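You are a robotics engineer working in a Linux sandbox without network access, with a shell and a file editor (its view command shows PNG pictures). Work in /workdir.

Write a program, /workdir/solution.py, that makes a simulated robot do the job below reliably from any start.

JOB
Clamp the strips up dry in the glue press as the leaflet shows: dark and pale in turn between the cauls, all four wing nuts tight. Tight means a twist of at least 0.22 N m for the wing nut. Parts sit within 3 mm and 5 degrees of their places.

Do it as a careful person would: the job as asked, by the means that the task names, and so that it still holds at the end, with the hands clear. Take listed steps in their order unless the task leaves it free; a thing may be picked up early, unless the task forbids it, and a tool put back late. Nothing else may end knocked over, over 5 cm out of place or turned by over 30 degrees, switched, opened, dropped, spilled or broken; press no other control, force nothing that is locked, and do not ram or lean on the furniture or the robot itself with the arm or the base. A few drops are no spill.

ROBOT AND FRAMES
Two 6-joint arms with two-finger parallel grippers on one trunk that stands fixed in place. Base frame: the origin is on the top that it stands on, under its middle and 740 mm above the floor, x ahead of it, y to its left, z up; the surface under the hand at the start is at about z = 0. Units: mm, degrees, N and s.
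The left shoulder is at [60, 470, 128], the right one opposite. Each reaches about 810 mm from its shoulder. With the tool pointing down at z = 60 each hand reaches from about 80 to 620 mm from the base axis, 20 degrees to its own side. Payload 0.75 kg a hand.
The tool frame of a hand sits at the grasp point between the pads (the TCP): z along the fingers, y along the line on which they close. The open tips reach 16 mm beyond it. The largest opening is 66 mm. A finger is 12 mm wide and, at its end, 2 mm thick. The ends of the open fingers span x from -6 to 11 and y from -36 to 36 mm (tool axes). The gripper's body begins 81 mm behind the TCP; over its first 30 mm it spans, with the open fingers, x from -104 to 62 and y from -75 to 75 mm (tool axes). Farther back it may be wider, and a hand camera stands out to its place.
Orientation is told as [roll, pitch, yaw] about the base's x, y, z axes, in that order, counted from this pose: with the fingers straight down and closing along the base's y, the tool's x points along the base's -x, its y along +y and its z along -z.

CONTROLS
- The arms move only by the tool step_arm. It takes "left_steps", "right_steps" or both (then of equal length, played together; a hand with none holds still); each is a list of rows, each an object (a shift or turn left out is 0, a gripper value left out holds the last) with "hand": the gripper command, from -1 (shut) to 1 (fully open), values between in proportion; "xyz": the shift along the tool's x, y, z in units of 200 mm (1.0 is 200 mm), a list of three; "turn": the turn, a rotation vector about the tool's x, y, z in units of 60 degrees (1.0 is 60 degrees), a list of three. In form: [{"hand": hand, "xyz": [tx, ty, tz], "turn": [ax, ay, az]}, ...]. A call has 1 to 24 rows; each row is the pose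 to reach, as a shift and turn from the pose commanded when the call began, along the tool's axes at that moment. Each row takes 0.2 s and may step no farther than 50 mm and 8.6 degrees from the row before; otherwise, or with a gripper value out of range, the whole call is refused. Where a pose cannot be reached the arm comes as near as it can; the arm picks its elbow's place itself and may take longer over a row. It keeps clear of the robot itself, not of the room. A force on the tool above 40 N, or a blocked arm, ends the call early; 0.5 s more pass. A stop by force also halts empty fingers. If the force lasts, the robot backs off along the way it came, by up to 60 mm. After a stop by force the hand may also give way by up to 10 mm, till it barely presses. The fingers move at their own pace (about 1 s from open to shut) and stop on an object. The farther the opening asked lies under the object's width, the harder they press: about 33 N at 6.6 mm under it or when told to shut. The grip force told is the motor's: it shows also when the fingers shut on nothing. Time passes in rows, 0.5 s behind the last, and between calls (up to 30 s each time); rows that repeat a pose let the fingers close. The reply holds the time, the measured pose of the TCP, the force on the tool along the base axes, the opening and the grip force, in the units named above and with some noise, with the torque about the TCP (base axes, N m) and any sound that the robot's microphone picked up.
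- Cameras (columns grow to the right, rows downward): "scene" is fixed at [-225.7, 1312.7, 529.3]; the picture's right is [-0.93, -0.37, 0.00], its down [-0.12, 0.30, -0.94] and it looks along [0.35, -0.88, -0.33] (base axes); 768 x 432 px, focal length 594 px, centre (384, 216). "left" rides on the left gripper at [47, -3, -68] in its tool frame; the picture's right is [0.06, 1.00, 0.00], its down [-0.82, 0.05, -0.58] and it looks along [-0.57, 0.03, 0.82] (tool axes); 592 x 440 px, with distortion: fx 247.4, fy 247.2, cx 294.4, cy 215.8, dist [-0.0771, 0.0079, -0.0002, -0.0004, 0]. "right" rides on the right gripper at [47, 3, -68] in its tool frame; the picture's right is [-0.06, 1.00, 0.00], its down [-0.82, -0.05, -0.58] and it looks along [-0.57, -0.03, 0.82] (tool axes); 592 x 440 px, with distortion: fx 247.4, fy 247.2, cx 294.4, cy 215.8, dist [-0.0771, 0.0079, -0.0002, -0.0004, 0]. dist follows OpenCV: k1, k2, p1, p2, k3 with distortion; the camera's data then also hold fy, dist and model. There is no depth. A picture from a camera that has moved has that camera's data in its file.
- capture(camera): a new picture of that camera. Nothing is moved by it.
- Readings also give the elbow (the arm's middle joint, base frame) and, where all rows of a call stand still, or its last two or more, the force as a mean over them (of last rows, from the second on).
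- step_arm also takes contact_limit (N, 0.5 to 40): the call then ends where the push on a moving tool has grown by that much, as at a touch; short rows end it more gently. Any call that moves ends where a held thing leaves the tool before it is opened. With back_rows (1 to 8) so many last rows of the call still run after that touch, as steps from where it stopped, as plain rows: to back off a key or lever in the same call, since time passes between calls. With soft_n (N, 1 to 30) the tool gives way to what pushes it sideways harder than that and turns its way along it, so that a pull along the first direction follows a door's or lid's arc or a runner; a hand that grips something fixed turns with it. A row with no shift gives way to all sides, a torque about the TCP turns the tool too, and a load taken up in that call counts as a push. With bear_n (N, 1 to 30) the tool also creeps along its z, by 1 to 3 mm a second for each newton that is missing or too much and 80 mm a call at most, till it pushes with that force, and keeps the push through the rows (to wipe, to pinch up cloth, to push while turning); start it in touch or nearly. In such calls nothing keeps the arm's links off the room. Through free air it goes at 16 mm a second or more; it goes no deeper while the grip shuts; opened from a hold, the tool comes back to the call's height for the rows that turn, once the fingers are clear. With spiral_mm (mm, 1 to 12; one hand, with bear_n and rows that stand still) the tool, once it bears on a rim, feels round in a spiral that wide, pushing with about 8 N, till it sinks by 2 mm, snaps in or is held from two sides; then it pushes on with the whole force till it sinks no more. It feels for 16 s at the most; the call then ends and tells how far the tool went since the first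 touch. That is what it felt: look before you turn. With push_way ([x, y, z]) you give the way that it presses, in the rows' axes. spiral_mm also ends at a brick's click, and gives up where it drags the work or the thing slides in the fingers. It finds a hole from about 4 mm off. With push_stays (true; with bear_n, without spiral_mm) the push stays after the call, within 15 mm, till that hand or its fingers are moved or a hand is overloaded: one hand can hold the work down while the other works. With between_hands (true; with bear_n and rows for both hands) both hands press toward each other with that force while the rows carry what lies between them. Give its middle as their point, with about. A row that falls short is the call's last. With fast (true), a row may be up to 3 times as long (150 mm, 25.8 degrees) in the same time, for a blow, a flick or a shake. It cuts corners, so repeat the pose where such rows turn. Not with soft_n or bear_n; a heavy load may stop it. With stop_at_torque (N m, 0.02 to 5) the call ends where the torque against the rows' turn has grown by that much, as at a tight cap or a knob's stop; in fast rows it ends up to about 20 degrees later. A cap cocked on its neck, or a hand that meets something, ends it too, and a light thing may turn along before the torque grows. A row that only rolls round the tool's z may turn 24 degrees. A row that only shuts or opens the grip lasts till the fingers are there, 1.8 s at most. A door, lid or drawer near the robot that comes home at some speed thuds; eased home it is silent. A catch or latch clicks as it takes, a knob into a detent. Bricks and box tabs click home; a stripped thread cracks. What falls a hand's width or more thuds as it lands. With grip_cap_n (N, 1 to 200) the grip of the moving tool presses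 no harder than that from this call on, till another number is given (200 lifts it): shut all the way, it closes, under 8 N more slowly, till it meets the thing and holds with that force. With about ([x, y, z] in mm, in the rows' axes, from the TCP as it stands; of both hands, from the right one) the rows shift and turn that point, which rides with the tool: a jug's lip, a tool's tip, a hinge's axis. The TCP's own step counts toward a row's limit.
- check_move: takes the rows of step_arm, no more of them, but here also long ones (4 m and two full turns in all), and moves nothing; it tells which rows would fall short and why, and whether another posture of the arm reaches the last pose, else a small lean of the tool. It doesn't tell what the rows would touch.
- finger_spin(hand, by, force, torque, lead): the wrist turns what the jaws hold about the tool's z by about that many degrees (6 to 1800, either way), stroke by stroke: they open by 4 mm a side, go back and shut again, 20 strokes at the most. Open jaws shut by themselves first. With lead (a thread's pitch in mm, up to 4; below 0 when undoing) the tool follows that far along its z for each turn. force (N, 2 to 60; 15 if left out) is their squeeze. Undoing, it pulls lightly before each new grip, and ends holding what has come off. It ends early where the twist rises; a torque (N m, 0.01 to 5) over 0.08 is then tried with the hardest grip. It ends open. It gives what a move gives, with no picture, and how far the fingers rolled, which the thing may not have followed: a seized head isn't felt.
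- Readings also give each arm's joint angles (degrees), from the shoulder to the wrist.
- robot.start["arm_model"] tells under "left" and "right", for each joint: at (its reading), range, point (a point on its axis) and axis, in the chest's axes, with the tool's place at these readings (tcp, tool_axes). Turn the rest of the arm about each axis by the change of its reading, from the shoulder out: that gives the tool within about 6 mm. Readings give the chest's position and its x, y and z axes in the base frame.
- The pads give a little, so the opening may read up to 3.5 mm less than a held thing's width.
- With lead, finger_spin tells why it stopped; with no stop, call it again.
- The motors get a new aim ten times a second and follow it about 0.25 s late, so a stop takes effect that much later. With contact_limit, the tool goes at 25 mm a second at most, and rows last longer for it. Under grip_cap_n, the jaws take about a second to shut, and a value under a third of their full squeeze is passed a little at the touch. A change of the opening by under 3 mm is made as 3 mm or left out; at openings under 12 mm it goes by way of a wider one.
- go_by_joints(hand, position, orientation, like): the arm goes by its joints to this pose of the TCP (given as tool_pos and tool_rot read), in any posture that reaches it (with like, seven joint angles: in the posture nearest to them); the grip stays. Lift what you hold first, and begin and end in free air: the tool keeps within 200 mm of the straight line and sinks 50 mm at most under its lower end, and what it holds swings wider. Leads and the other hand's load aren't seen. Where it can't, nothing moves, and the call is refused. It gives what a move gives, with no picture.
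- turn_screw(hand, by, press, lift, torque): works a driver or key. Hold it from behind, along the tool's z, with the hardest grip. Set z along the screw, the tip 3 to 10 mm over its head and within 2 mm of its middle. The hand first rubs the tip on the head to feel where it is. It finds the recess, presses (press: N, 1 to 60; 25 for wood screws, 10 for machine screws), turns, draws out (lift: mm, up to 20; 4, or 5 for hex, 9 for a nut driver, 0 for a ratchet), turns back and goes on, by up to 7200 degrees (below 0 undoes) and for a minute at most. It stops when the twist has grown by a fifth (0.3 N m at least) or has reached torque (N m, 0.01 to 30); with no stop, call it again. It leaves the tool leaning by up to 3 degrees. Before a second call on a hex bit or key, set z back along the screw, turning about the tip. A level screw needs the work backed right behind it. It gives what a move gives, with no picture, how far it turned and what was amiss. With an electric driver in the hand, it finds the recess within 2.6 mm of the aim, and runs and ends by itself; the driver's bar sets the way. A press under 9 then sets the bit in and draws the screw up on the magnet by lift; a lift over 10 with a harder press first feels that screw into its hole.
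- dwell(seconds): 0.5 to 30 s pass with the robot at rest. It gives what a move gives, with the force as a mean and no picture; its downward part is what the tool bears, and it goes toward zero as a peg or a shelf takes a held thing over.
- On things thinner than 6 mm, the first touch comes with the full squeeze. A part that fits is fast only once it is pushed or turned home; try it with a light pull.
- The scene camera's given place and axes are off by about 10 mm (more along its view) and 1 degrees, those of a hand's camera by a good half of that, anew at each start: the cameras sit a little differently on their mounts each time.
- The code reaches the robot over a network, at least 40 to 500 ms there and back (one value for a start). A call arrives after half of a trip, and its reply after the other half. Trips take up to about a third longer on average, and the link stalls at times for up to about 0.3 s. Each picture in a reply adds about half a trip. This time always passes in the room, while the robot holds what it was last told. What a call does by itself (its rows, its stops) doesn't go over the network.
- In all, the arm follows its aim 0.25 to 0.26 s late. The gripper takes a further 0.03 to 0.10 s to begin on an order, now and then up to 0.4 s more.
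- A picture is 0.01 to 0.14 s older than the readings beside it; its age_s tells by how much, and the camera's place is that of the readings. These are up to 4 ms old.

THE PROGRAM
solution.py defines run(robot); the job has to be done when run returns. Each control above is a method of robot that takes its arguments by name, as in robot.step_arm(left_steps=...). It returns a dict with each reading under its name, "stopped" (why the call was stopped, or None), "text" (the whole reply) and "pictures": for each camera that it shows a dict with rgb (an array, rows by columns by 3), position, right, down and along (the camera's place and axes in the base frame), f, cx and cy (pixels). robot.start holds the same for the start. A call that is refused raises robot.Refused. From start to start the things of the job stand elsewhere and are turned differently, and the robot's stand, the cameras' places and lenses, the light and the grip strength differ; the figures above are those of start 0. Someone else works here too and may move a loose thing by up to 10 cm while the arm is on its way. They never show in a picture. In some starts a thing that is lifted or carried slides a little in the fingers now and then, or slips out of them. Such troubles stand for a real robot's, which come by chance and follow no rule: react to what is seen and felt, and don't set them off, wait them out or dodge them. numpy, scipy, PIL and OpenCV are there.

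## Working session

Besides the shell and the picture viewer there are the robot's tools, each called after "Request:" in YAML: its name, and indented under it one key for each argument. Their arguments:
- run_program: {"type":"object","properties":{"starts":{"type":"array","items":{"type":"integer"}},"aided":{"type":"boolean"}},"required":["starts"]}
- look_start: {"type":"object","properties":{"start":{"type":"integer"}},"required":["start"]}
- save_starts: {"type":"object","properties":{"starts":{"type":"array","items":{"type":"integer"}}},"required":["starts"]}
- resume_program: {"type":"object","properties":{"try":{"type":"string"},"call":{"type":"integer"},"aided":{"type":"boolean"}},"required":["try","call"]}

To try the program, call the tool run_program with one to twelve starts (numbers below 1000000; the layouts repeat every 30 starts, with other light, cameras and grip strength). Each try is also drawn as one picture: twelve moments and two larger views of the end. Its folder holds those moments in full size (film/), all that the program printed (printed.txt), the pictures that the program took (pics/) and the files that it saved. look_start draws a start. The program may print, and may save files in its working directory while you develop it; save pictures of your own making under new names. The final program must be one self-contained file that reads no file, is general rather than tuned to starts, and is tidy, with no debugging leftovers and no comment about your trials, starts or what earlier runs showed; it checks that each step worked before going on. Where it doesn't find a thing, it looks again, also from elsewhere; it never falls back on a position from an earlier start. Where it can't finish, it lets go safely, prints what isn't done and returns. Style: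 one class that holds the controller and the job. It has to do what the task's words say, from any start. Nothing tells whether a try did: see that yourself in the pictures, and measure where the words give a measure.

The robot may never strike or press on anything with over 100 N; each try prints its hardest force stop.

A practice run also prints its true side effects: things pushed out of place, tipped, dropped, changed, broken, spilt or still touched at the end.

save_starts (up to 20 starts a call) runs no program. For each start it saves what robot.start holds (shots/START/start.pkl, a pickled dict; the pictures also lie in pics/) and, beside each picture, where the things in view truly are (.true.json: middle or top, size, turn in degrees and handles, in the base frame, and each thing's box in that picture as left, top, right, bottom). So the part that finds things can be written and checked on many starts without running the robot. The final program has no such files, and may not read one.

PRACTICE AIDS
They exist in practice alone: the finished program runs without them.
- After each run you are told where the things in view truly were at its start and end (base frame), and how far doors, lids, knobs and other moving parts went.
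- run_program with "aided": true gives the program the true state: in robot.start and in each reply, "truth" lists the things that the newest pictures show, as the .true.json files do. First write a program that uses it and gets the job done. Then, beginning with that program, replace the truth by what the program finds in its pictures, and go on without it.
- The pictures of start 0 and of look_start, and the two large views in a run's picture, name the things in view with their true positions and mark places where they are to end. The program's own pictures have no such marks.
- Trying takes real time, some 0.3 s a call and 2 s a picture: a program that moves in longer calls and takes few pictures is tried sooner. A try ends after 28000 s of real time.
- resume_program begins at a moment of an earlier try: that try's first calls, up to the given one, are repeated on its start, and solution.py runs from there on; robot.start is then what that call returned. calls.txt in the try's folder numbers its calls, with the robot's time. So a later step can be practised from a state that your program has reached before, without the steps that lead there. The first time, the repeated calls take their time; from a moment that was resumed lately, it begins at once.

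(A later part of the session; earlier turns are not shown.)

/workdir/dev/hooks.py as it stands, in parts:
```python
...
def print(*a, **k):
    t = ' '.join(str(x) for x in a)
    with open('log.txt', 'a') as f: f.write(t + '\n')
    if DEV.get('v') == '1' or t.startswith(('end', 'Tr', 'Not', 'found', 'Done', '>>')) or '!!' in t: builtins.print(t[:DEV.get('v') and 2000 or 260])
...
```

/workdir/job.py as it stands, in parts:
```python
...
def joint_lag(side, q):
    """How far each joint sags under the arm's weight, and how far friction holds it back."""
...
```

```bash
cd /workdir; cat src/p9_job.py; cat dev/build.py; ls dev
```

```text
    # --------------------------------------------------------------- steps

    def at_seat(self, name, seat):
        """The placed thing of this name that is at a seat, or None."""
        for thing in self.named(name):
            offset = np.abs(thing.pose[:3, 3] - (self.press.pose @ seat)[:3, 3])
            if thing.placed and (offset < (15, 15, 15 if name not in LAYERS else 9)).all():
                return thing
        return None

    def bring(self, name, seat, spins, grips, depth, spare=0.0, entries=None, enough=3.3):
        """Fetch a thing and start it on its way down to a seat on the press, which lies depth below the entry."""
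        goals = [make_goal(self.press.pose @ seat @ spin, depth + 22, spare) for spin in spins]
        plan = self.fetch(name, lambda thing: grips(thing, goals))
        seat = inverse(self.press.pose) @ plan.goal.pose
        self.thread(plan.thing, lambda: entries(plan) if entries else [shifted(self.press.pose @ seat, depth * UP)], enough)
        return plan, self.press.pose @ seat

    def leave(self, plan, pose, height, rise=25):
        """Lower a threaded thing to a height over its seat, and let it go."""
        self.lower(plan.thing, shifted(pose, height * UP), 8)
        self.let_go(plan, pose, rise)
        plan.thing.placed = True

    def check_seat(self, view, thing, spread):
        """See that a thing is where it was left; otherwise it counts as lost."""
        self.assume(thing, thing.pose, spread, thing.pivot)
        if not self.measure(view, thing):
            thing.lost = True
            raise Trouble(f"the {thing.name} is not seen in its place")

    def inspect(self, arm):
        """Look down on the press, and see how the pins stand."""
        view = self.peek(arm, apply(self.press.pose, (0, 0, 100)), 170, slant=10, facing=0)
        for pin in self.named("guide pin"):
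            if pin.placed:
                pose = shifted(pin.pose, (PIN_TOP - 51 - pin.pose[2, 3]) * UP)
                self.assume(pin, pose, (0.4, 0.4, 0.15, 1.5, 1.5, 0), (0, 0, -40))
                self.measure(view, pin)
        return view

    def set_pin(self, hole):
        seat = frame((*hole, PIN_TOP - 51))
        if not self.at_seat("guide pin", seat):
            spins = [turned(x=end) @ turned(z=spin) for end in (0, 180) for spin in range(0, 360, 15)]
            plan, pose = self.bring("guide pin", seat, spins, lambda pin, goals: (pin_grips(), goals), HOLE_DEPTH)
            self.leave(plan, pose, -2, 35)
        pin = self.at_seat("guide pin", seat)
        self.check_seat(self.inspect(self.nearest_arm(pin.pose[:3, 3])), pin, (0.4, 0.4, 1, 1.5, 1.5, 0))

    def pin_entries(self, plan):
        """A plank's poses as it meets the pins: both at once, or one after the other if they splay."""
        keys = plan.thing.shape.keys
        tops = sorted((np.r_[apply(pin.pose, (0, 0, 51))[:2], PIN_TOP] for pin in self.named("guide pin")),
                      key=lambda top: -top @ plan.goal.pose[:3, 0])
        level = turned(z=heading(tops[0] - tops[1]))
        if abs(size(tops[0] - tops[1]) - size(keys[0] - keys[1])) < 1.5:
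            return [shifted(level, np.mean(tops - apply(level, keys), 0))]
        slanted = [level @ turned(y=slant) for slant in (3.5, 2.5)]
        return [shifted(pose, top - apply(pose, key)) for pose, top, key in zip(slanted, tops, keys)]

    def stack(self, name, level):
        shape = PLANKS[name][0]
        seat = frame((0, 0, level + shape.thickness / 2), (0, 0, 90))
        if not self.at_seat(name, seat):
            plan, pose = self.bring(name, seat, (turned(), turned(z=180)), lambda plank, goals: (plank_grips(shape), goals),
                                    PIN_TOP - level, min(32, PIN_TOP - level - 8), self.pin_entries)
            self.leave(plan, pose, plan.fall - 1)
        plank = self.at_seat(name, seat)
        self.check_seat(self.inspect(self.nearest_arm(plank.pose[:3, 3])), plank, (1, 1, 2, 1, 1, 0.5))
        self.rest(plank, self.press.pose @ seat, 1, 0.5)

    def lay_batten(self, y):
        seat = frame((0, y, STACK_TOP + BATTEN.thickness / 2))
        if not self.at_seat("cross batten", seat):
            plan, pose = self.bring("cross batten", seat, (turned(), turned(z=180)),
                                    lambda batten, goals: (plank_grips(BATTEN), goals), STUD_TOP - STACK_TOP, 12)
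            self.leave(plan, pose, plan.fall - 1)
        batten = self.at_seat("cross batten", seat)
        arm = self.nearest_arm(batten.pose[:3, 3])
        self.check_seat(self.peek(arm, batten.pose[:3, 3], 150, facing=-90 * arm.side), batten, (1, 1, 2, 1, 1, 1))
        self.rest(batten, self.press.pose @ seat, 1, 1)

    def set_washer(self, stud):
        seat = frame((*stud, (BATTEN_TOP + WASHER_TOP) / 2))
        if not self.at_seat("washer", seat):
            plan, pose = self.bring("washer", seat, yawed(180, 15), lambda washer, goals: (washer_grips(), goals),
                                    STUD_TOP - BATTEN_TOP)
            self.leave(plan, pose, 2)
            self.check_seat(self.look(plan.arm), plan.thing, (0.5, 0.5, 2, 1, 1, 0))
        self.rest(self.at_seat("washer", seat), self.press.pose @ seat, 0.5)

    def nut_ways(self, nut, goals):
        """A nut that stands goes to its stud; one that lies is stood up on the table, or first laid there."""
        tipped = math.acos(min(1.0, nut.pose[2, 2])) / RAD
        if tipped < 45:
            return nut_grips(), goals
        lying = turned(z=-heading(nut.pose[:, 2])) @ shifted(nut.pose, -nut.pose[:3, 3])
        attitudes = [(turned(y=short - tipped) @ lying, range(0, 360, 20), short / 10) for short in (0, 12, 24)]
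        return lying_grips(inverse(lying)), self.table_goals(NUT, attitudes + [(lying, range(90, 271, 15), 12)])

    def set_nut(self, stud):
        """Put a nut on a stud and run it down to just over its washer."""
        seat = frame((*stud, STUD_TOP - 4.5))
        if not self.at_seat("wing nut", seat):
            plan, pose = self.bring("wing nut", seat, yawed(180, 15), self.nut_ways, 4.5, enough=2.6)
            self.leave(plan, pose, -1)
        nut = self.at_seat("wing nut", seat)
        nut.stud, nut.drags, nut.arm = stud, [], self.nearest_arm(nut.pose[:3, 3])
        self.assume(nut, nut.pose, (0.5, 0.5, 1.5, 2, 2, 5))
        for _ in range(20):
            self.reach_wings(nut)
            to_go = (nut.pose[2, 3] - WASHER_TOP - 0.7) / PITCH * 360
            if to_go < 60 and nut.drags:
                return
            self.turn_nut(nut, np.clip(to_go, 30, 180), self.spin)
        raise Trouble("the wing nut does not run down")

    def reach_wings(self, nut):
        """Set the open fingers beside the wing tips of a nut on its stud, with the wrist wound back."""
        def grip():
            centre = np.r_[nut.pose[:2, 3], nut.pose[2, 3] + 19]
            poses = [hand_pose(centre, heading(nut.pose[:, 0]) + facing) for facing in (90, 270)]
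            return min(poses, key=lambda pose: abs(joint_angles(arm.side, inverse(arm.base.pose) @ pose)[0][5]
                                                   - arm.offset[5] - arm.side * 70))

        arm = nut.arm
        if size(self.tool(arm)[:3, 3] - grip()[:3, 3]) < 4:
            self.roll(arm, arm.side * (arm.q[5] - self.joints_for(arm, grip())[5]), 22)
        else:
            self.travel(arm, grip(), WING_SPAN + 12)
        view = self.look(arm)
        self.measure(view, self.at_seat("washer", frame((*nut.stud, WASHER_TOP))))
        if not self.measure(view, nut, SEEN, [(0.5, 0.5, 2, 3, 3, 20)]):
            nut.lost = True
            raise Trouble("the wing nut is not seen on its stud")
        self.settle(arm, grip(), 1.3, [np.zeros(3), (0, 15, 0)], 3)

    def turn_nut(self, nut, angle, way):
        """One clockwise stroke, of the angle at most, made in the given way; return what that tells."""
        arm = nut.arm
        self.set_fingers(arm, 0)
        start, held = arm.q[5], abs(arm.width - WING_SPAN + 1) < 4
        result = way(nut, min(angle, arm.side * start + 162)) if held else None
        self.set_fingers(arm, WING_SPAN + 12)
        nut.went = arm.side * (start - arm.q[5])
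        nut.pose = shifted(nut.pose @ turned(z=-nut.went), -nut.went / 360 * PITCH * UP)
        self.doubt(nut, (0.15, 0.15, 0.3, 0.7, 0.7, 6))
        return result

    def roll(self, arm, angle, pace, **options):
        """Turn the wrist clockwise, by pace a row; return the twist against that, infinite after a stop."""
        arm.way[5] = -arm.side * np.sign(angle)
        angles = [*np.linspace(0, angle, int(abs(angle) / pace) + 2)[1:], angle]
        stopped = self.send(arm, [arm.command - arm.side * each * np.eye(6)[5] for each in angles], **options)
        return math.inf if stopped else arm.reply[arm.name + "_ft_torque"][2]

    def spin(self, nut, angle):
        """Turn a nut quickly; tell whether it ran freely, in which case the twist is the wrist's own friction."""
        twist = self.roll(nut.arm, angle, 20 if nut.pose[2, 3] > WASHER_TOP + 0.5 else 7.9, stop_at_torque=0.22)
        free = twist < np.median(nut.drags or [0.3]) + 0.25
        nut.drags += [twist] * bool(free)
        return free

    def creep(self, nut, angle):
        """Turn a nut in small steps; tell whether it got tight."""
        drag, twist = np.median(nut.drags), 0.0
        while angle > 0 and twist < TIGHT:
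            step = np.clip((TIGHT + 0.02 - twist) / TWIST_PER_DEGREE, 1.5, 5)
            twist, angle = self.roll(nut.arm, step, 9) - drag, angle - step
        return TIGHT <= twist < math.inf

    def tighten(self):
        """Draw the nuts down in turn, so that the battens stay level, till a whole round finds all of them tight."""
        nuts = [self.at_seat("wing nut", frame((*stud, WASHER_TOP))) for stud in STUDS]
        for stud, nut in zip(STUDS, nuts):
            if nut is None:
                self.set_nut(stud)
                return self.tighten()
        for nut in nuts:
            for _ in range(6):
                self.reach_wings(nut)
                if not self.turn_nut(nut, 180, self.spin):
                    break
        firm = 0
        for nut in itertools.islice(itertools.cycle(nuts), 60):
            self.reach_wings(nut)
            firm = firm + 1 if self.turn_nut(nut, 100, self.creep) and nut.went < 25 else 0
            if firm == len(nuts):
                return None
        raise Trouble("the wing nuts do not get tight")

    def empty_hands(self):
        """Lay aside what the hands still hold, note what they have lost, and raise them."""
        for arm in self.arms:
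            thing = self.held(arm)
            if thing:
                self.send(arm, [arm.command] * 5)
                if arm.width < thing.plan.width - 6:
                    thing.pose, thing.holder, thing.lost = self.where(thing), None, True
            if arm.at_work:
                self.set_fingers(arm, arm.asked if self.held(arm) else min(OPEN, max(arm.asked, arm.width + 8)))
                with contextlib.suppress(NoWay):
                    self.rise(arm, 30)
            if self.held(arm):
                self.lay_aside(thing)

    def recover(self):
        self.empty_hands()
        self.find_lost()

    def persist(self, step, *arguments):
        """Do a step; after a mishap, put things right and do it again."""
        for attempt in range(6):
            try:
                if attempt:
                    self.recover()
                return step(*arguments)
            except Trouble as trouble:
                if attempt == 5:
                    raise
                print(f"Trying again, as {trouble}.")

    def steps(self):
        """The job in the leaflet's order: words, method and arguments."""
        yield "finding the parts", self.survey
        for hole in PIN_HOLES:
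            yield "guide pins", self.set_pin, hole
        level = PRESS_TOP
        for name in LAYERS:
            yield "stack of cauls and strips", self.stack, name, level
            level += PLANKS[name][0].thickness
        for y in (64, -64):
            yield "cross battens", self.lay_batten, y
        yield "washers", self.find_nuts
        for stud in STUDS:
            yield "washers", self.set_washer, stud
        for stud in STUDS:
            yield "wing nuts", self.set_nut, stud
        yield "tightening", self.tighten

    def work(self):
        steps = list(self.steps())
        try:
            while steps:
                self.persist(*steps[0][1:])
                steps.pop(0)
            print("Done: the strips are clamped up and all four wing nuts are tight.")
        except (Trouble, self.robot.Refused) as trouble:
            print(f"Not done, as {trouble}: {', '.join(dict.fromkeys(step[0] for step in steps))}.")
            with contextlib.suppress(Trouble, self.robot.Refused):
                self.empty_hands()
        for arm in self.arms:
            with contextlib.suppress(Trouble, self.robot.Refused):
                self.park(arm)


def run(robot):
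    GluePress(robot).work()
import glob,sys
src=''.join(open(f).read() for f in sorted(glob.glob('/workdir/src/p*.py')))
open('/workdir/job.py','w').write(src)
if len(sys.argv)>1 and sys.argv[1]=='final': open('/workdir/solution.py','w').write(src)
elif len(sys.argv)>1: open('/workdir/solution.py','w').write(src+'\n\nDEV=%r\n'%dict(a.split('=') for a in sys.argv[2:])+open('/workdir/dev/hooks.py').read())
004_start0_C.pkl
004_start0_C2.pkl
004_start3_C.pkl
004_start3_C2.pkl
__pycache__
boxpose.py
build.py
cal3.py
crop.py
e1.py
e10.py
e11.py
e12.py
e13.py
e2.py
e3.py
e4.py
ed.py
fing.pkl
hooks.py
kin.py
ld.py
m1.py
m2.py
mot.py
n1.py
n2.py
n3.py
n4.py
off1.py
p1.py
sheet.py
sv.py
t1.py
t10.py
t11.py
t12.py
t2.py
t3.py
t4.py
t5.py
t6.py
t7.py
t8.py
t9.py
vis.py
x1.py
x2.py
x3.py
x4.py
x5.py
x6.py
x7.py
x8.py
```

```bash
cd /workdir; cat dev/hooks.py dev/ld.py dev/ed.py dev/sheet.py dev/crop.py
```

```text
# ---------------------------------------------------------------- dev hooks
import os, pickle, time, traceback, builtins
def print(*a, **k):
    t = ' '.join(str(x) for x in a)
    with open('log.txt', 'a') as f: f.write(t + '\n')
    if DEV.get('v') == '1' or t.startswith(('end', 'Tr', 'Not', 'found', 'Done', '>>')) or '!!' in t: builtins.print(t[:DEV.get('v') and 2000 or 260])
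np.set_printoptions(precision=2, suppress=True, linewidth=200)
SHAPES = {k: v for k, v in globals().items() if isinstance(v, Record) and hasattr(v, 'cloud')}
class Pk(pickle.Pickler):
    def persistent_id(self, o):
        if isinstance(o, Record):
            for k, v in SHAPES.items():
                if o is v: return k
class Up(pickle.Unpickler):
    def persistent_load(self, k): return SHAPES[k]
    def find_class(self, m, n): return Record if n == 'Record' else super().find_class(m, n)
import sys, types
_m = types.ModuleType('devrec'); _m.Record = Record; sys.modules['devrec'] = _m; Record.__module__ = 'devrec'
class Counted:
    def __init__(s, robot, n=0): s.r, s.n, s.start, s.Refused, s.pics, s.truth = robot, n, robot.start, robot.Refused, 0, None
    def __getattr__(s, name):
        f = getattr(s.r, name)
        def g(**kw):
            r = f(**kw); s.n += 1
            if name == 'capture': s.pics += 1
            if r.get('truth'): s.truth = r['truth']
            first = r.get('text', '').split('\nt:')[0]
            if r.get('stopped') or any(w in r.get('text', '') for w in ('short', 'sound', 'heard', 'click', 'thud', 'crack')): print(f'   [{s.n}]', '--' if 'torque grew' in str(r.get('stopped')) and 'crack' not in r['text'] else '!!', str(r.get("stopped"))[:110], '|', [l[:110] for l in r['text'].split('\n') if any(w in l for w in ('short', 'sound', 'heard', 'click', 'thud', 'crack'))])
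            return r
        return g
STAGES = ('persist',)
class Dev(GluePress):
    stage = 0; skip = 0; depth = 0; ov = None
    def log(s, *a): print(f'   [{s.robot.n}]', *a)
    def recover(s):
        with open(f'state_{s.stage - 1:02d}_{s.robot.n}.pkl', 'wb') as fh: Pk(fh).dump(s.state())
        s.log('recover'); return super().recover()
    def flush(s):
        if s.ov is not None: cv2.imwrite(s.ov[1], s.ov[2], [cv2.IMWRITE_JPEG_QUALITY, 88])
        s.ov = None
    def snap(s, arm):
        v = super().snap(arm); v.n = s.robot.n; s.flush(); os.makedirs('ov', exist_ok=True); os.makedirs('views', exist_ok=True)
        s.ov = (v, f'ov/{v.n:04d}.jpg', cv2.resize(v.rgb[:, :, ::-1], None, fx=2, fy=2, interpolation=cv2.INTER_CUBIC))
        if s.rack and DEV.get('views', '1') == '1':
            with open(f'views/{v.n:04d}.pkl', 'wb') as f: Pk(f).dump((s.state(), v))
        return v
    def state(s): return {k: v for k, v in vars(s).items() if k not in ('robot', 'ov', 'depth', 'skip', 'stage', 'last_fit', 'trials', 'tq')}
    def measure(s, view, thing, *a, **k):
        s.trials = []; r = super().measure(view, thing, *a, **k); f = r or max(s.trials, key=lambda f: f.match); ms = '/'.join(f'{t.match:.2f}' + '*' * (t is f and len(s.trials) > 1) for t in s.trials); s.trials = []
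        if s.ov is not None and s.ov[0] is view and f is not None:
            m = s.marks(view, thing, s.where(thing) if r else f.pose, np.zeros(3))
            for u in (m.pixels + .5) * 2 - .5: cv2.circle(s.ov[2], (int(u[0] * 16), int(u[1] * 16)), 14, (0, 255, 0) if r else (0, 0, 255), -1, cv2.LINE_AA, 4)
            if s.rack and (thing not in (s.press, s.rack) or size(f.twist[:3]) > 1.5 and r or f.count > 60 and not r):
                s.log(f'see {getattr(thing, "name", "fingers")}{" held" if thing.holder else ""}: {"ok" if r else "NO"} {ms} n{f.count} twist', f.twist)
        return r
    def trial(s, *a, **k):
        f = super().trial(*a, **k); s.trials.append(f); return f
    def settle(s, arm, tool, tol, *a, **k):
        n = s.robot.n; s.trace = [s.tool(arm)[:3, 3] - tool[:3, 3]]; s.tgt = tool; r = super().settle(arm, tool, tol, *a, **k)
        s.log(f'settle {s.robot.n - n} -> {r:.2f} (tol {tol})', *[np.round(t, 1) for t in s.trace]); s.trace = None; return r
    def follow(s, arm, legs, *a, **k):
        q0 = arm.q; t0 = arm.trim.copy(); super().follow(arm, legs, *a, **k)
        if getattr(s, 'trace', None): s.trace.append(s.tool(arm)[:3, 3] - s.tgt[:3, 3])
        with open('moves.txt', 'a') as f: f.write(' '.join('%.3f' % x for x in np.r_[s.robot.n, arm.side, a[0], k.get('free', a[2] if len(a) > 2 else True), q0, legs[-1][-1], arm.q, arm.command, arm.way, s.tool(arm)[:3, 3] - s.tool(arm, legs[-1][-1])[:3, 3]]) + '\n')
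    def plan(s, thing, *a, **k):
        t = time.process_time(); p = super().plan(thing, *a, **k)
        if p:
            d = lambda M: f'at {M[:3,3].round()} lean {lean(M):.0f} q6 {s.solve(p.arm, M)[0][5]:.0f} str {s.solve(p.arm, M)[1]:.0f}'
            s.log(f'plan {thing.name}: {p.arm.name} cost {p.cost:.1f} gap {p.gap:.1f} fall {p.fall} open {p.opening} | {d(thing.pose @ p.grip)} -> {d(p.goal.pose @ p.grip)} ({time.process_time() - t:.1f}s)')
        else: s.log(f'plan {thing.name}: none ({time.process_time() - t:.1f}s)')
        return p
    def set_fingers(s, arm, w):
        super().set_fingers(arm, w)
        if w == 0 and s.depth_quiet(): s.log(f'grip {arm.width} force {arm.reply[arm.name + "_grasp_force"]}')
    def depth_quiet(s): return True
    def rel(s, t): return (inverse(s.press.pose) @ s.where(t))[:3, 3]
    def poke(s, thing, entry, enough):
        r = super().poke(thing, entry, enough); s.log('poke', r, 'off', s.where(thing)[:3, 3] - entry[:3, 3], 'lean %.1f' % lean(s.where(thing))); return r
    def check_seat(s, view, thing, spread):
        super().check_seat(view, thing, spread); s.log('seated', thing.name, s.rel(thing), 'lean %.1f' % lean(thing.pose))
    def reach_wings(s, nut):
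        super().reach_wings(nut); s.log('nut', s.rel(nut), 'head %.0f lean %.1f q6 %.0f' % (heading(nut.pose[:, 0]), lean(nut.pose), nut.arm.q[5]), nut.arm.name)
    def turn_nut(s, nut, angle, way):
        s.tq = []; r = super().turn_nut(nut, angle, way); s.log('turn %.0f went %.0f' % (angle, nut.went), r, 'drag', np.median(nut.drags or [0]), s.tq); return r
    def roll(s, arm, *a, **k):
        r = super().roll(arm, *a, **k); s.tq.append(r); return r
    def identify(s, views, thing, pose, spread):
        n, f = super().identify(views, thing, pose, spread)
        if s.rack and len(s.things) > 12 and f.match > 0.35: s.log('identify', n, '%.2f n%d' % (f.match, f.count), f.pose[:3, 3], 'lean %.0f' % lean(f.pose))
        return n, f
    def find_again(s, thing):
        s.log('find_again', thing.name, thing.pose[:3, 3]); p = thing.pose; super().find_again(thing)
        if thing.name != 'wing nut' or thing.plan: print('found', thing.name, s.robot.n, 'moved', thing.pose[:3, 3] - p[:3, 3], 'lean %.0f' % lean(thing.pose), 'placed', thing.placed)
def staged(name):
    def f(s, *a, **k):
        if s.depth: return getattr(GluePress, name)(s, *a, **k)
        s.stage += 1
        if s.stage <= s.skip: return
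        if s.stage > int(DEV.get('last', 999)): raise KeyboardInterrupt
        print(f'== stage {s.stage} {name} {[getattr(x, '__name__', x) for x in a if not isinstance(x, Record)]} call {s.robot.n} wall {time.time() - s.t0:.0f} cpu {time.process_time():.0f}'); s.depth = 1
        try: r = getattr(GluePress, name)(s, *a, **k)
        finally: s.depth = 0
        with open(f'state_{s.stage:02d}_{s.robot.n}.pkl', 'wb') as fh: Pk(fh).dump(s.state())
        if s.stage == 1:
            for a in s.arms: print(a.name, 'wall', a.wall, 'offset', a.offset, 'mount', a.mount.pose[:3, 3] - a.told_mount[:3, 3], 'base', a.base.pose[:3, 3] - a.shoulder[:3, 3])
            print([(t.name, *t.pose[:2, 3].round().tolist(), round(heading(t.pose[:, 0]))) for t in s.things[:12]])
        return r
    return f
for _n in STAGES:
    if hasattr(GluePress, _n): setattr(Dev, _n, staged(_n))
def run(robot):
    if 'resume' in DEV:
        job = Dev.__new__(Dev); vars(job).update(Up(open(DEV['resume'], 'rb')).load())
        _, st, n = os.path.basename(DEV['resume'])[:-4].split('_'); job.robot = Counted(robot, int(n)); job.skip = int(st)
    else: job = Dev(Counted(robot))
    job.t0 = time.time()
    try:
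        for t in job.things: vars(t).setdefault('lost', False); vars(t).setdefault('plan', None)
        if DEV.get('nonuts'): job.things = [t for t in job.things if t.name != 'wing nut']
        if 'skip' in DEV: job.skip = int(DEV['skip'])
        if DEV.get('recover'): job.recover()
        if 'exp' in DEV: exec(open(DEV['exp']).read(), dict(globals(), job=job, s=job))
        else: job.work()
    except KeyboardInterrupt: pass
    except Exception: print(traceback.format_exc()[-1500:]); print('>>', traceback.format_exc()[-200:])
    job.flush(); print(f'end: stage {job.stage} call {job.robot.n} pics {job.robot.pics} wall {time.time() - job.t0:.0f} cpu {time.process_time():.0f}')
import sys,os,glob
src=''.join(open(f).read() for f in sorted(glob.glob('/workdir/src/p*.py')))
DEV={}
exec(src); exec(open('/workdir/dev/hooks.py').read())
def load(run,call):
    st,v=Up(open(glob.glob(f'/workdir/runs/{run}*/views/{call:04d}.pkl')[0],'rb')).load()
    s=GluePress.__new__(GluePress);vars(s).update(st);return s,v
def loadstate(run,stage):
    st=Up(open(glob.glob(f'/workdir/runs/{run}*/state_{stage:02d}_*.pkl')[0],'rb')).load()
    s=GluePress.__new__(GluePress);vars(s).update(st);return s
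print=__import__('builtins').print
def draw(s,v,thing,pose,k=4,pad=25,box=None):
    m=s.marks(v,thing,pose,np.zeros(3));off,st=s.probe(m,3);sh=st*np.exp(-.5*(off/.7)**2);f=sh.sum(1);q=f/(f+.15)*st.max(1)
    x0,y0=np.maximum(m.pixels.min(0)-pad,0).astype(int);x1,y1=(m.pixels.max(0)+pad).astype(int)
    if box: x0,y0,x1,y1=box
    im=cv2.resize(np.ascontiguousarray(v.rgb[y0:y1,x0:x1,::-1]),None,fx=k,fy=k,interpolation=cv2.INTER_CUBIC)
    for u,a in zip((m.pixels-(x0,y0)+.5)*k-.5,q): cv2.circle(im,(int(u[0]*16),int(u[1]*16)),24,(0,int(255*min(1,2*a)),int(255*min(1,2-2*a))),-1,cv2.LINE_AA,4)
    return im
def show(ims,cols=99):
    h=max(i.shape[0] for i in ims);w=max(i.shape[1] for i in ims);cols=min(cols,len(ims))
    I=[np.pad(i,((0,h-i.shape[0]),(0,w-i.shape[1]),(0,0))) for i in ims]
    while len(I)%cols:I.append(0*I[0])
    cv2.imwrite('/workdir/v/m.png',np.vstack([np.hstack(I[i:i+cols]) for i in range(0,len(I),cols)]))
import glob
def rep(old,new,count=1):
    hits=[f for f in sorted(glob.glob('/workdir/src/p*.py')) if old in open(f).read()]
    assert len(hits)>=1,('not found',old[:80])
    n=sum(open(f).read().count(old) for f in hits)
    assert count==0 or n==count,('count',n,old[:80])
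    for f in hits:
        s=open(f).read().replace(old,new);open(f,'w').write(s)
def func(name,new):
    """replace a whole def (method or function) by new text"""
    import re
    for f in sorted(glob.glob('/workdir/src/p*.py')):
        s=open(f).read();m=re.search(r'^( *)(@staticmethod\n *)?def '+name+r'\(',s,re.M)
        if m:
            ind=len(m.group(1));L=s[m.start():].split('\n');k=2 if m.group(2) else 1
            while k<len(L) and (not L[k].strip() or len(L[k])-len(L[k].lstrip())>ind):k+=1
            tail='\n'.join(L[k:]);new=new.strip('\n')
            open(f,'w').write(s[:m.start()]+(new+('\n\n' if ind and (tail.startswith(' ') or not tail) else '\n\n\n') if new else '')+tail);return
    raise KeyError(name)
import sys,cv2,glob,numpy as np
# sheet.py run cols scale n1 n2 ...   (n: call number, or a-b)
run,cols,k=sys.argv[1],int(sys.argv[2]),float(sys.argv[3]);F=sorted(glob.glob(f'/workdir/runs/{run}*/ov/*.jpg'));S=[]
for a in sys.argv[4:]:
    lo,hi=(a.split('-')*2)[:2];S+=[f for f in F if int(lo)<=int(f[-8:-4])<=int(hi)]
I=[]
for f in S:
    im=cv2.resize(cv2.imread(f),None,fx=k/2,fy=k/2,interpolation=cv2.INTER_AREA);cv2.putText(im,f[-8:-4],(5,20),0,.6,(0,255,255),2);I.append(im)
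while len(I)%cols:I.append(0*I[0])
cv2.imwrite('/workdir/v/m.png',np.vstack([np.hstack(I[i:i+cols]) for i in range(0,len(I),cols)]))
import sys,cv2,glob,numpy as np
# crop.py run x0 y0 x1 y1 scale calls...  (coordinates in the 1x picture); raw=1 env for raw view
import os
run=sys.argv[1];x0,y0,x1,y1=[int(2*float(a)) for a in sys.argv[2:6]];k=float(sys.argv[6]);F=sorted(glob.glob(f'/workdir/runs/{run}*/ov/*.jpg'));S=[]
for a in sys.argv[7:]:
    lo,hi=(a.split('-')*2)[:2];S+=[f for f in F if int(lo)<=int(f[-8:-4])<=int(hi)]
I=[]
for f in S:
    im=cv2.resize(cv2.imread(f)[y0:y1,x0:x1],None,fx=k/2,fy=k/2,interpolation=cv2.INTER_CUBIC);cv2.putText(im,f[-8:-4],(5,20),0,.6,(0,255,255),2);I.append(im)
cols=max(1,min(len(I),1700//I[0].shape[1]))
while len(I)%cols:I.append(0*I[0])
cv2.imwrite('/workdir/v/m.png',np.vstack([np.hstack(I[i:i+cols]) for i in range(0,len(I),cols)]))
```

```bash
cd /workdir/runs/028_start1; ls | head -40; sed -n 90,100p calls.txt | cut -c1-400; grep -n "out of reach" log.txt | head -5 | cut -c1-1200
```

```text
calls.txt
film
film.png
log.txt
moves.txt
ov
pics
printed.txt
solution.py
state_01_100.pkl
state_01_102.pkl
state_01_104.pkl
state_01_67.pkl
state_01_96.pkl
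state_01_98.pkl
views
90 222.5 s step_arm
91 222.9 s capture
92 226.2 s step_arm
93 226.6 s capture
94 229.4 s step_arm
95 231.0 s step_arm
96 233.9 s step_arm
97 235.4 s step_arm
98 237.8 s step_arm
99 239.4 s step_arm
100 241.7 s step_arm
21:   [95] !! None | ["right hand out of reach, approached as far as the arm can: row 1 (row 1: the arm can't take that pose from thi"]
```

```bash
cd /workdir/runs/028_start1; sed -n 1,45p log.txt | cut -c1-260; tail -12 moves.txt | cut -c1-300
```

```text
== stage 1 persist ['survey'] call 0 wall 0 cpu 1
   [67] see fingers held: ok 0.85 n150 twist [-0.01  0.09  0.01  0.12  0.   -0.1 ]
left wall 690 offset [-0.25  0.64 -0.2   2.24 -0.49  1.41] mount [-2.45  4.34  1.78] base [0.16 1.92 1.91]
right wall 644.5 offset [-0.36  0.54  0.45 -0.29  1.11 -1.08] mount [-14.35  -1.76   8.87] base [-0.49 -2.03  1.03]
[('press', 291.0, -53.0, -1), ('rack', 496.0, -55.0, -1), ('green caul', 256.0, 129.0, 3), ('pale strip', 343.0, -511.0, 171), ('pale strip', 331.0, -386.0, 5), ('pale strip', 334.0, -314.0, -1), ('green caul', 331.0, -239.0, 5), ('dark strip', 343.0, 458.0, 1
== stage 2 persist ['set_pin', (0, 88)] call 67 wall 119 cpu 33
   [67] plan guide pin: right cost 0.5 gap 30.0 fall 0.0 open 26 | at [ 496. -194.   98.] lean 10 q6 4 str 511 -> at [292.  36. 101.] lean 10 q6 7 str 551 (0.7s)
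   [70] see guide pin: ok 0.76 n55 twist [ 2.09  1.19 -1.5   0.46 -1.02  0.12]
   [72] see guide pin: ok 0.76 n74 twist [-0.01  0.12 -0.34 -0.16  0.49  0.02]
   [73] settle 1 -> 0.47 (tol 1.2) [ 1.1 -1.2  3.5] [-0.   0.4  0.1]
   [78] settle 3 -> 0.43 (tol 0.8) [-0.9  0.2  0.2] [-0.7  0.5 -2.5] [ 0.3  0.8 -0.5] [-0.2  0.4 -0.3]
   [79] grip 8.7 force 31.0
   [81] see guide pin held: ok 0.58*/0.59/0.49 n97 twist [ 0.12  0.83 -0.4  -1.09  1.59 -0.01]
   [84] see guide pin held: ok 0.53*/0.58/0.37 n96 twist [-0.01 -0.23  0.18 -0.02 -0.05  0.07]
   [86] settle 1 -> 0.98 (tol 1.5) [-1.  1.  1.] [-0.5  0.2 -0.6]
   [87] see guide pin held: ok 0.54*/0.61/0.38 n96 twist [-0.02 -0.12  0.09 -0.01 -0.    0.01]
   [89] settle 1 -> 0.37 (tol 0.8) [ 0.2 -0.5  2.1] [-0.2 -0.1 -0.2]
   [91] see guide pin held: ok 0.46/0.55*/0.31 n86 twist [ 0.66  1.31 -0.54  1.11 -0.27  0.01]
   [93] see guide pin held: ok 0.58*/0.59/0.33 n85 twist [ 0.11  0.13 -0.22  0.03  0.04  0.05]
   [93] poke True off [ 3.67  2.84 -3.31] lean 1.0
   [95] !! None | ["right hand out of reach, approached as far as the arm can: row 1 (row 1: the arm can't take that pose from thi"]
Trying again, as there is no place to look from.
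   [96] recover
Trying again, as there is no place to look from.
   [98] recover
Trying again, as there is no place to look from.
   [100] recover
Trying again, as there is no place to look from.
   [102] recover
Trying again, as there is no place to look from.
   [104] recover
Not done, as there is no place to look from: guide pins, stack of cauls and strips, cross battens, washers, wing nuts, tightening.
end: stage 2 call 110 pics 37 wall 169 cpu 43
90.000 -1.000 4.000 0.000 65.694 34.465 58.609 0.032 73.333 6.499 65.728 34.627 59.821 -0.067 71.916 6.526 65.716 34.508 59.654 -0.424 71.594 6.450 65.798 34.379 59.322 -0.363 71.851 6.675 1.000 1.000 1.000 -1.000 -1.000 1.000 1.894 1.069 2.414
92.000 -1.000 4.000 0.000 65.650 34.539 59.590 -0.320 71.601 6.296 65.839 35.346 58.879 -0.287 73.266 6.629 65.801 35.061 58.613 -0.661 72.712 6.515 65.909 35.097 57.658 -0.584 73.143 6.778 1.000 1.000 -1.000 -1.000 1.000 1.000 2.667 2.050 4.773
94.000 -1.000 8.000 0.000 65.722 35.165 58.377 -0.557 72.928 6.352 65.877 35.734 61.213 -0.366 70.560 6.754 65.830 34.467 60.026 -0.629 70.073 6.702 65.947 35.484 60.717 -0.451 70.506 6.903 1.000 1.000 1.000 1.000 -1.000 1.000 3.834 5.756 19.871
96.000 -1.000 12.000 1.000 65.810 34.413 59.983 -0.689 69.874 6.792 65.766 34.123 53.794 -0.647 76.351 6.633 65.760 29.478 62.658 -1.011 68.240 6.931 65.836 32.347 52.558 -0.733 76.208 6.782 1.000 -1.000 -1.000 1.000 1.000 1.000 -1.154 -5.210 -1.312
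98.000 -1.000 12.000 1.000 65.780 29.453 61.692 -1.143 69.045 6.976 65.741 29.599 55.715 -1.087 74.873 6.785 65.825 26.870 63.368 -1.348 67.958 7.121 65.814 30.527 52.786 -0.958 76.257 6.755 1.000 1.000 -1.000 1.000 1.000 1.000 -1.619 -3.556 -14.155
100.000 -1.000 12.000 1.000 65.792 26.932 62.941 -1.105 68.398 6.995 65.751 27.248 56.686 -1.046 74.334 6.804 65.793 25.166 64.137 -1.109 67.763 6.860 65.774 28.463 53.752 -0.760 75.706 6.572 1.000 1.000 -1.000 1.000 1.000 1.000 -1.589 -3.137 -19.791
102.000 -1.000 12.000 1.000 65.819 25.165 64.042 -1.226 67.872 6.926 65.778 25.564 57.657 -1.160 73.854 6.720 65.805 23.446 65.301 -1.055 67.212 6.623 65.775 26.785 54.720 -0.837 75.219 6.296 1.000 1.000 -1.000 1.000 1.000 -1.000 -2.089 -3.245 -20.789
104.000 -1.000 12.000 1.000 65.799 23.422 65.117 -1.210 67.540 6.586 65.757 23.902 58.609 -1.142 73.564 6.379 65.819 22.052 65.980 -1.139 67.038 6.356 65.739 25.129 55.671 -0.881 74.923 6.013 1.000 1.000 -1.000 1.000 1.000 -1.000 -1.668 -2.361 -21.881
106.000 -1.000 12.000 1.000 65.826 21.935 65.886 -1.069 66.940 6.322 65.784 22.503 59.245 -1.003 73.011 6.129 65.825 20.148 67.256 -1.088 66.360 6.110 65.728 23.734 56.305 -0.743 74.362 5.776 1.000 1.000 -1.000 1.000 1.000 -1.000 -2.090 -4.455 -21.263
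108.000 -1.000 12.000 1.000 65.840 20.076 67.224 -1.106 66.365 6.126 65.797 20.699 60.509 -1.036 72.455 5.927 65.846 18.303 68.488 -1.233 65.781 6.139 65.718 21.937 57.566 -0.725 73.799 5.586 1.000 1.000 -1.000 1.000 1.000 -1.000 -1.786 -4.446 -20.866
109.000 1.000 40.000 1.000 2.035 -17.933 98.205 -1.927 99.943 0.302 2.873 -18.353 99.353 -2.398 99.365 1.309 2.620 -18.285 99.027 -2.325 99.519 1.337 3.116 -19.049 99.180 -2.539 99.126 1.673 1.000 -1.000 1.000 -1.000 -1.000 1.000 0.553 0.884 1.372
110.000 -1.000 40.000 1.000 65.846 18.303 68.488 -1.233 65.781 6.139 3.049 -17.360 98.080 0.347 97.898 3.643 -1.777 -18.812 105.084 4.156 91.523 -1.269 2.768 -17.304 96.989 0.631 98.652 3.259 -1.000 -1.000 1.000 1.000 1.000 -1.000 -1.068 -8.974 -29.338
```

```bash
cd /workdir; cat > solution.py <<'E'
def run(robot):
    s=robot.start
    print({k:s[k] for k in s if k.startswith('right_')})
    r=robot.step_arm(right_steps=[{"xyz":[0,0,0],"turn":[0,0,0],"hand":2*26/66-1}])
    print(r['text'][:900])
    print({k:r[k] for k in r if k.startswith('right_')})
    for i in range(2):
        r=robot.step_arm(right_steps=[{"xyz":[0,0,0],"turn":[0,0,0]}]*4)
        print(r['text'][:200])
        print({k:r[k] for k in r if k.startswith('right_')})
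E
```

```text
(no output)
```

Request:
resume_program:
  try: "028_start1"
  call: 94

```text
start 1: the program ran to its end; ended at 235 s after 3 calls; force stops 0; side effects: press pin is still touched; picture: runs/029_start1/film.png
truly, at the start (base frame, mm): green caul middle [256.0, 131.0, 6.0], turned 3.0 degrees; dark strip middle [341.0, 204.0, 5.0], turned 1.0 degrees; pale strip middle [338.0, -310.0, 5.0], turned 0.0 degrees; dark strip middle [334.0, 282.0, 5.0], turned 0.0 degrees; pale strip middle [336.0, -382.0, 5.0], turned 6.0 degrees; dark strip middle [341.0, 460.0, 5.0], turned 16.0 degrees; pale strip middle [349.0, -506.0, 5.0], turned -9.0 degrees; green caul middle [335.0, -235.0, 6.0], turned 5.0 degrees; cross batten middle [395.0, -121.0, 8.0], turned 106.0 degrees; cross batten middle [501.0, -361.0, 8.0], turned 90.0 degrees; guide pin middle [498.0, 90.0, 54.0], turned -90.0 degrees; guide pin middle [498.0, -190.0, 54.0], turned -90.0 degrees; wide washer middle [470.0, 43.0, 28.0], turned -90.0 degrees; wide washer middle [470.0, -19.0, 28.0], turned -90.0 degrees; wide washer middle [470.0, -81.0, 28.0], turned -90.0 degrees; wide washer middle [470.0, -143.0, 28.0], turned -90.0 degrees
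truly, at the end (base frame, mm): green caul middle [256.0, 131.0, 6.0], turned 3.0 degrees; dark strip middle [341.0, 204.0, 5.0], turned 1.0 degrees; pale strip middle [338.0, -310.0, 5.0], turned 0.0 degrees; dark strip middle [334.0, 282.0, 5.0], turned 0.0 degrees; pale strip middle [336.0, -382.0, 5.0], turned 6.0 degrees; dark strip middle [341.0, 460.0, 5.0], turned 16.0 degrees; pale strip middle [349.0, -506.0, 5.0], turned -9.0 degrees; green caul middle [335.0, -235.0, 6.0], turned 5.0 degrees; cross batten middle [395.0, -121.0, 8.0], turned 106.0 degrees; cross batten middle [501.0, -361.0, 8.0], turned 90.0 degrees; guide pin middle [498.0, 90.0, 54.0], turned -90.0 degrees; guide pin middle [291.0, 40.0, 79.0], turned -61.0 degrees; wide washer middle [470.0, 43.0, 28.0], turned -90.0 degrees; wide washer middle [470.0, -19.0, 28.0], turned -90.0 degrees; wide washer middle [470.0, -81.0, 28.0], turned -90.0 degrees; wide washer middle [470.0, -143.0, 28.0], turned -90.0 degrees
0.1, 0.1], 'right_width': 8.7, 'right_grasp_force': 31.3, 'right_joint angles': [65.8, 34.5, 0.0, 60.0, -0.6, 70.1, 6.7], 'right_elbow': [150.2, -270.0, 340.9]}
t: 231.0
left_tool_pos: [321.0, 468.2, 284.3]
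left_tool_rot: [1.8, 0.0, -1.4]
left_wrist_force: [0.0, -0.8, 0.1]
left_mean force: [-0.17, -0.22, -0.21]
left_ft_torque: [-0.02, -0.01, -0.01]
left_width: 66.0
left_grasp_force: 0.1
left_joint angles: [1.7, -17.6, 0.0, 97.7, -1.8, 100.0, 0.0]
left_elbow: [26.2, 471.0, 431.9]
right_tool_pos: [296.7, 51.2, 126.1]
right_tool_rot: [1.2, -15.7, 59.0]
right_wrist_force: [3.8, 7.2, 1.5]
right_mean force: [0.6, 1.08, 0.39]
right_ft_torque: [-0.11, 0.1, 0.03]
right_width: 25.7
right_grasp_force: 0.1
right_joint angles: [65.8, 34.5, 0.0, 59.9, -0.6, 69.9, 6.7]
right_elbow: [150.2, -270.0, 340.9]
right hand out of reach, approached as far as the arm can: row 1 (row 1: the arm can't take that pose from this posture; short by 0.0 mm and 4.0 degrees)
right joints allow a turn about the tool's z of: [160.0, -180.0]
chest position: [-0.1, -0.0, 128.1]
chest
{'right_tool_pos': [296.7, 51.2, 126.1], 'right_tool_rot': [1.2, -15.7, 59.0], 'right_wrist_force': [3.8, 7.2, 1.5], 'right_mean force': [0.6, 1.08, 0.39], 'right_ft_torque': [-0.11, 0.1, 0.03], 'right_width': 25.7, 'right_grasp_force': 0.1, 'right_joint angles': [65.8, 34.5, 0.0, 59.9, -0.6, 69.9, 6.7], 'right_elbow': [150.2, -270.0, 340.9]}
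t: 232.7
left_tool_pos: [321.0, 468.2, 284.3]
left_tool_rot: [1.8, 0.0, -1.4]
left_wrist_force: [1.0, 0.2, 0.0]
left_mean force: [0.21, 0.19, -0.11]
left_ft_torque: [-0.03, 0.01, 0.02]
left_width: 66.
{'right_tool_pos': [296.6, 51.0, 125.9], 'right_tool_rot': [1.2, -15.7, 59.0], 'right_wrist_force': [2.5, 6.4, 1.6], 'right_mean force': [3.1, 6.62, 1.99], 'right_ft_torque': [-0.08, 0.1, 0.05], 'right_width': 25.7, 'right_grasp_force': 0.1, 'right_joint angles': [65.8, 34.5, 0.0, 59.9, -0.6, 69.9, 6.7], 'right_elbow': [150.2, -270.0, 340.9]}
t: 234.4
left_tool_pos: [321.0, 468.2, 284.3]
left_tool_rot: [1.8, 0.0, -1.4]
left_wrist_force: [0.0, 0.3, 0.4]
left_mean force: [0.07, -0.21, 0.03]
left_ft_torque: [0.01, -0.02, 0.01]
left_width: 66.
{'right_tool_pos': [296.5, 51.0, 125.7], 'right_tool_rot': [1.2, -15.7, 59.0], 'right_wrist_force': [3.2, 5.8, 1.8], 'right_mean force': [2.96, 5.69, 1.96], 'right_ft_torque': [-0.09, 0.1, 0.02], 'right_width': 25.7, 'right_grasp_force': 0.1, 'right_joint angles': [65.8, 34.5, 0.0, 60.0, -0.6, 69.9, 6.7], 'right_elbow': [150.2, -270.0, 340.9]}
```

```bash
cd /workdir/dev; cat > m3.py <<'E'
from ld import *
for run in ['028_start1','028_start2','028_start3','028_start6','025_start4','025_start5','025_start7','025_start8','025_start9','025_start10','025_start11']:
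    try: M=np.loadtxt(f'/workdir/runs/{run}/moves.txt')
    except Exception as e: print(run,e); continue
    if run=='028_start1': M=M[M[:,0]<95]
    for side in (1,-1):
        m=M[(M[:,1]==side)&(M[:,3]==1)]
        q0,tg,q,cmd,way=[m[:,4+6*k:10+6*k] for k in range(5)]
        S,F=map(np.array,zip(*[joint_lag(side,x) for x in q]))
        out=[]
        for j in range(6):
            ok=np.abs(q-q0)[:,j]>0.3
            y=(cmd-q+S)[ok,j];A=np.c_[np.ones(ok.sum()),(way*F)[ok,j]]
            c=np.linalg.lstsq(A,y,rcond=None)[0];r=y-A@c
            out.append(f'{c[0]:5.2f} x{c[1]:4.1f} ±{1.48*np.median(abs(r)):.2f}')
        print(run[4:],'%2d'%side,'%3d'%len(m),' | '.join(out))
E
python3 m3.py
```

```text
start1  1  17  0.06 x 1.2 ±0.19 | -0.01 x 1.2 ±0.13 |  0.23 x 1.1 ±0.17 |  0.02 x 0.2 ±0.15 | -0.08 x 0.3 ±0.28 |  0.15 x 1.1 ±0.28
start1 -1  28  0.03 x 0.9 ±0.23 | -0.02 x 1.1 ±0.15 | -0.00 x 0.7 ±0.20 | -0.19 x 1.4 ±0.13 |  0.23 x-0.3 ±0.22 |  0.05 x 0.4 ±0.17
start2  1 116 -0.04 x 1.7 ±0.14 | -0.17 x 1.1 ±0.18 | -0.31 x 0.9 ±0.40 |  0.06 x 0.5 ±0.19 |  0.42 x 0.1 ±0.25 |  0.01 x 0.6 ±0.29
start2 -1 250 -0.11 x 1.1 ±0.11 | -0.21 x 1.1 ±0.22 | -0.05 x 0.8 ±0.26 |  0.03 x 0.1 ±0.18 |  0.42 x 1.2 ±0.23 | -0.08 x 0.8 ±0.18
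start3  1  17  0.05 x 1.1 ±0.24 |  0.00 x 1.3 ±0.12 |  0.12 x 1.2 ±0.17 | -0.03 x 0.9 ±0.10 | -0.03 x 0.6 ±0.16 |  0.09 x 0.7 ±0.31
start3 -1  35 -0.04 x 1.1 ±0.16 |  0.10 x 1.1 ±0.19 |  0.33 x 0.6 ±0.45 | -0.01 x 0.3 ±0.22 |  0.09 x 0.7 ±0.31 | -0.11 x 0.8 ±0.31
start6  1 198  0.16 x 0.5 ±0.23 |  0.15 x 1.2 ±0.21 | -0.34 x 0.7 ±0.44 | -0.09 x 0.6 ±0.15 |  0.33 x 0.1 ±0.31 |  0.15 x 0.8 ±0.23
start6 -1 173  0.03 x 0.7 ±0.16 |  0.07 x 1.1 ±0.19 | -0.17 x 1.0 ±0.42 |  0.02 x 0.1 ±0.15 |  0.25 x 1.1 ±0.34 |  0.00 x 0.8 ±0.25
start4  1  21  0.05 x 0.6 ±0.14 |  0.01 x 1.1 ±0.22 | -0.05 x 1.0 ±0.44 | -0.06 x 0.4 ±0.18 |  0.08 x 0.2 ±0.19 |  0.17 x 0.9 ±0.19
start4 -1  19  0.06 x 1.1 ±0.23 |  0.03 x 1.3 ±0.15 |  0.16 x 1.1 ±0.50 | -0.07 x 0.7 ±0.14 | -0.07 x 0.8 ±0.20 |  0.09 x 0.7 ±0.31
start5  1  22  0.02 x 0.8 ±0.18 |  0.14 x 1.1 ±0.14 | -0.22 x 0.7 ±0.31 | -0.08 x 0.9 ±0.20 |  0.17 x 0.3 ±0.23 |  0.06 x 1.0 ±0.30
start5 -1  19  0.02 x 1.2 ±0.09 | -0.06 x 0.9 ±0.25 |  0.12 x 0.7 ±0.38 | -0.04 x 0.5 ±0.11 |  0.10 x-0.4 ±0.15 | -0.01 x 1.2 ±0.23
start7  1  22  0.16 x 1.1 ±0.32 |  0.06 x 1.3 ±0.14 |  0.12 x 1.1 ±0.26 | -0.00 x 0.9 ±0.16 | -0.06 x 0.1 ±0.25 |  0.18 x 0.9 ±0.36
start7 -1  19  0.09 x 0.9 ±0.14 |  0.01 x 1.1 ±0.15 | -0.04 x 1.0 ±0.22 | -0.14 x 0.8 ±0.15 |  0.35 x 0.9 ±0.22 |  0.15 x 1.0 ±0.29
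start8  1  21 -0.03 x 1.2 ±0.15 | -0.14 x 0.9 ±0.17 | -0.14 x 0.7 ±0.38 | -0.05 x 0.6 ±0.16 |  0.29 x 0.9 ±0.16 | -0.03 x 1.1 ±0.18
start8 -1  19  0.23 x 1.5 ±0.37 | -0.01 x 1.4 ±0.18 |  0.15 x 1.2 ±0.24 | -0.18 x 0.8 ±0.24 | -0.13 x 0.6 ±0.20 |  0.17 x 0.7 ±0.35
start9  1  21 -0.10 x 1.1 ±0.34 | -0.08 x 1.0 ±0.24 | -0.15 x 0.7 ±0.22 |  0.04 x-0.0 ±0.17 |  0.29 x 1.3 ±0.16 | -0.04 x 0.9 ±0.29
start9 -1  19  0.14 x 1.5 ±0.33 |  0.18 x 1.4 ±0.23 |  0.00 x 1.1 ±0.47 | -0.17 x 0.9 ±0.15 | -0.00 x 1.2 ±0.29 |  0.10 x 0.7 ±0.25
start10  1  21  0.00 x 0.5 ±0.19 |  0.13 x 1.2 ±0.38 | -0.32 x 1.0 ±0.70 | -0.01 x 0.4 ±0.11 |  0.30 x-0.5 ±0.23 |  0.04 x 0.5 ±0.39
start10 -1  19  0.10 x 1.5 ±0.16 |  0.15 x 1.0 ±0.20 | -0.02 x 0.7 ±0.34 | -0.09 x 0.5 ±0.10 |  0.21 x 0.9 ±0.23 |  0.07 x 0.8 ±0.23
start11  1  22  0.18 x 0.9 ±0.30 |  0.17 x 1.1 ±0.20 |  0.03 x 0.7 ±0.47 | -0.05 x 0.8 ±0.17 |  0.12 x 0.2 ±0.25 |  0.23 x 1.2 ±0.52
start11 -1  19 -0.08 x 1.7 ±0.16 | -0.12 x 0.9 ±0.17 | -0.11 x 1.0 ±0.30 |  0.09 x 0.3 ±0.15 |  0.29 x 0.3 ±0.18 | -0.08 x 1.2 ±0.21
```

```bash
cd /workdir/runs/028_start3; sed -n 5,70p log.txt | cut -c1-230
```

```text
[('press', 295.0, 1.0, 0), ('rack', 500.0, 2.0, 0), ('pale strip', 389.0, -320.0, 179), ('pale strip', 343.0, -259.0, 0), ('green caul', 335.0, -193.0, 0), ('green caul', 307.0, 191.0, -1), ('pale strip', 546.0, -424.0, 159), ('da
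== stage 2 persist ['set_pin', (0, 88)] call 65 wall 119 cpu 37
   [65] plan guide pin: right cost 1.4 gap 30.0 fall 0.0 open 26 | at [ 499. -139.   98.] lean 30 q6 9 str 474 -> at [292.  88. 101.] lean 30 q6 49 str 549 (0.5s)
   [68] see guide pin: ok 0.80 n84 twist [ 3.59  2.11 -1.53  0.7  -0.97  0.21]
   [70] see guide pin: ok 0.78 n102 twist [ 0.55  0.55  0.9   0.48 -0.59  0.05]
   [70] settle 0 -> 1.19 (tol 1.2) [ 0.5 -0.4  2.6]
   [74] settle 2 -> 0.32 (tol 0.8) [ 0.3 -1.4 -1.6] [ 1.4 -0.1  0.6] [ 0.1  0.3 -0.1]
   [75] grip 8.7 force 29.7
   [77] see guide pin held: ok 0.64*/0.64/0.65 n132 twist [-0.66  0.06  0.8  -1.32  2.33  0.  ]
   [79] see guide pin held: ok 0.68*/0.69/0.70 n74 twist [ 0.6   0.46 -0.22 -0.29  0.41  0.01]
   [80] settle 0 -> 0.51 (tol 1.5) [0.3 0.4 0.2]
   [81] see guide pin held: ok 0.58*/0.63/0.65 n39 twist [ 0.48  0.35 -0.16 -0.22  0.32  0.02]
   [86] settle 4 -> 0.66 (tol 0.8) [ 0.3 -0.6 -1.8] [ 1.1 -0.1  0.5] [0.7 0.4 1.6] [-0.2  0.5 -1.6] [-0.4 -0.1  1.3]
   [88] see guide pin held: NO 0.00*/0.00/0.00 n0 twist [0. 0. 0. 0. 0. 0.]
Trying again, as the guide pin is not seen in the fingers.
   [88] recover
   [90] grip 8.7 force 29.8
   [92] !! stopped in row 8 (right hand): the arm was blocked (hand on something outside); the commanded pose is now the  | []
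Trying again, as the right arm was stopped: stopped in row 8 (right hand): the arm was blocked (hand on something outside); the commanded pose is now the measured one.
   [92] recover
   [94] grip 8.7 force 30.0
   [97] !! stopped in row 6 (right hand): the arm was blocked (hand on something outside); the commanded pose is now the  | []
Trying again, as the right arm was stopped: stopped in row 6 (right hand): the arm was blocked (hand on something outside); the commanded pose is now the measured one.
   [97] recover
   [99] grip 8.7 force 29.9
   [101] !! stopped in row 6 (right hand): the arm was blocked (hand on something outside); the commanded pose is now the  | []
Trying again, as the right arm was stopped: stopped in row 6 (right hand): the arm was blocked (hand on something outside); the commanded pose is now the measured one.
   [101] recover
   [103] grip 8.7 force 30.1
   [105] !! stopped in row 6 (right hand): the arm was blocked (hand on something outside); the commanded pose is now the  | []
Trying again, as the right arm was stopped: stopped in row 6 (right hand): the arm was blocked (hand on something outside); the commanded pose is now the measured one.
   [105] recover
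   [107] grip 8.7 force 30.6
   [109] !! stopped in row 6 (right hand): the arm was blocked (hand on something outside); the commanded pose is now the  | []
Not done, as the right arm was stopped: stopped in row 6 (right hand): the arm was blocked (hand on something outside); the commanded pose is now the measured one: guide pins, stack of cauls and strips, cross battens, washers, win
   [111] grip 8.7 force 29.7
   [113] !! stopped in row 6 (right hand): the arm was blocked (hand on something outside); the commanded pose is now the  | []
end: stage 2 call 115 pics 35 wall 180 cpu 45
```

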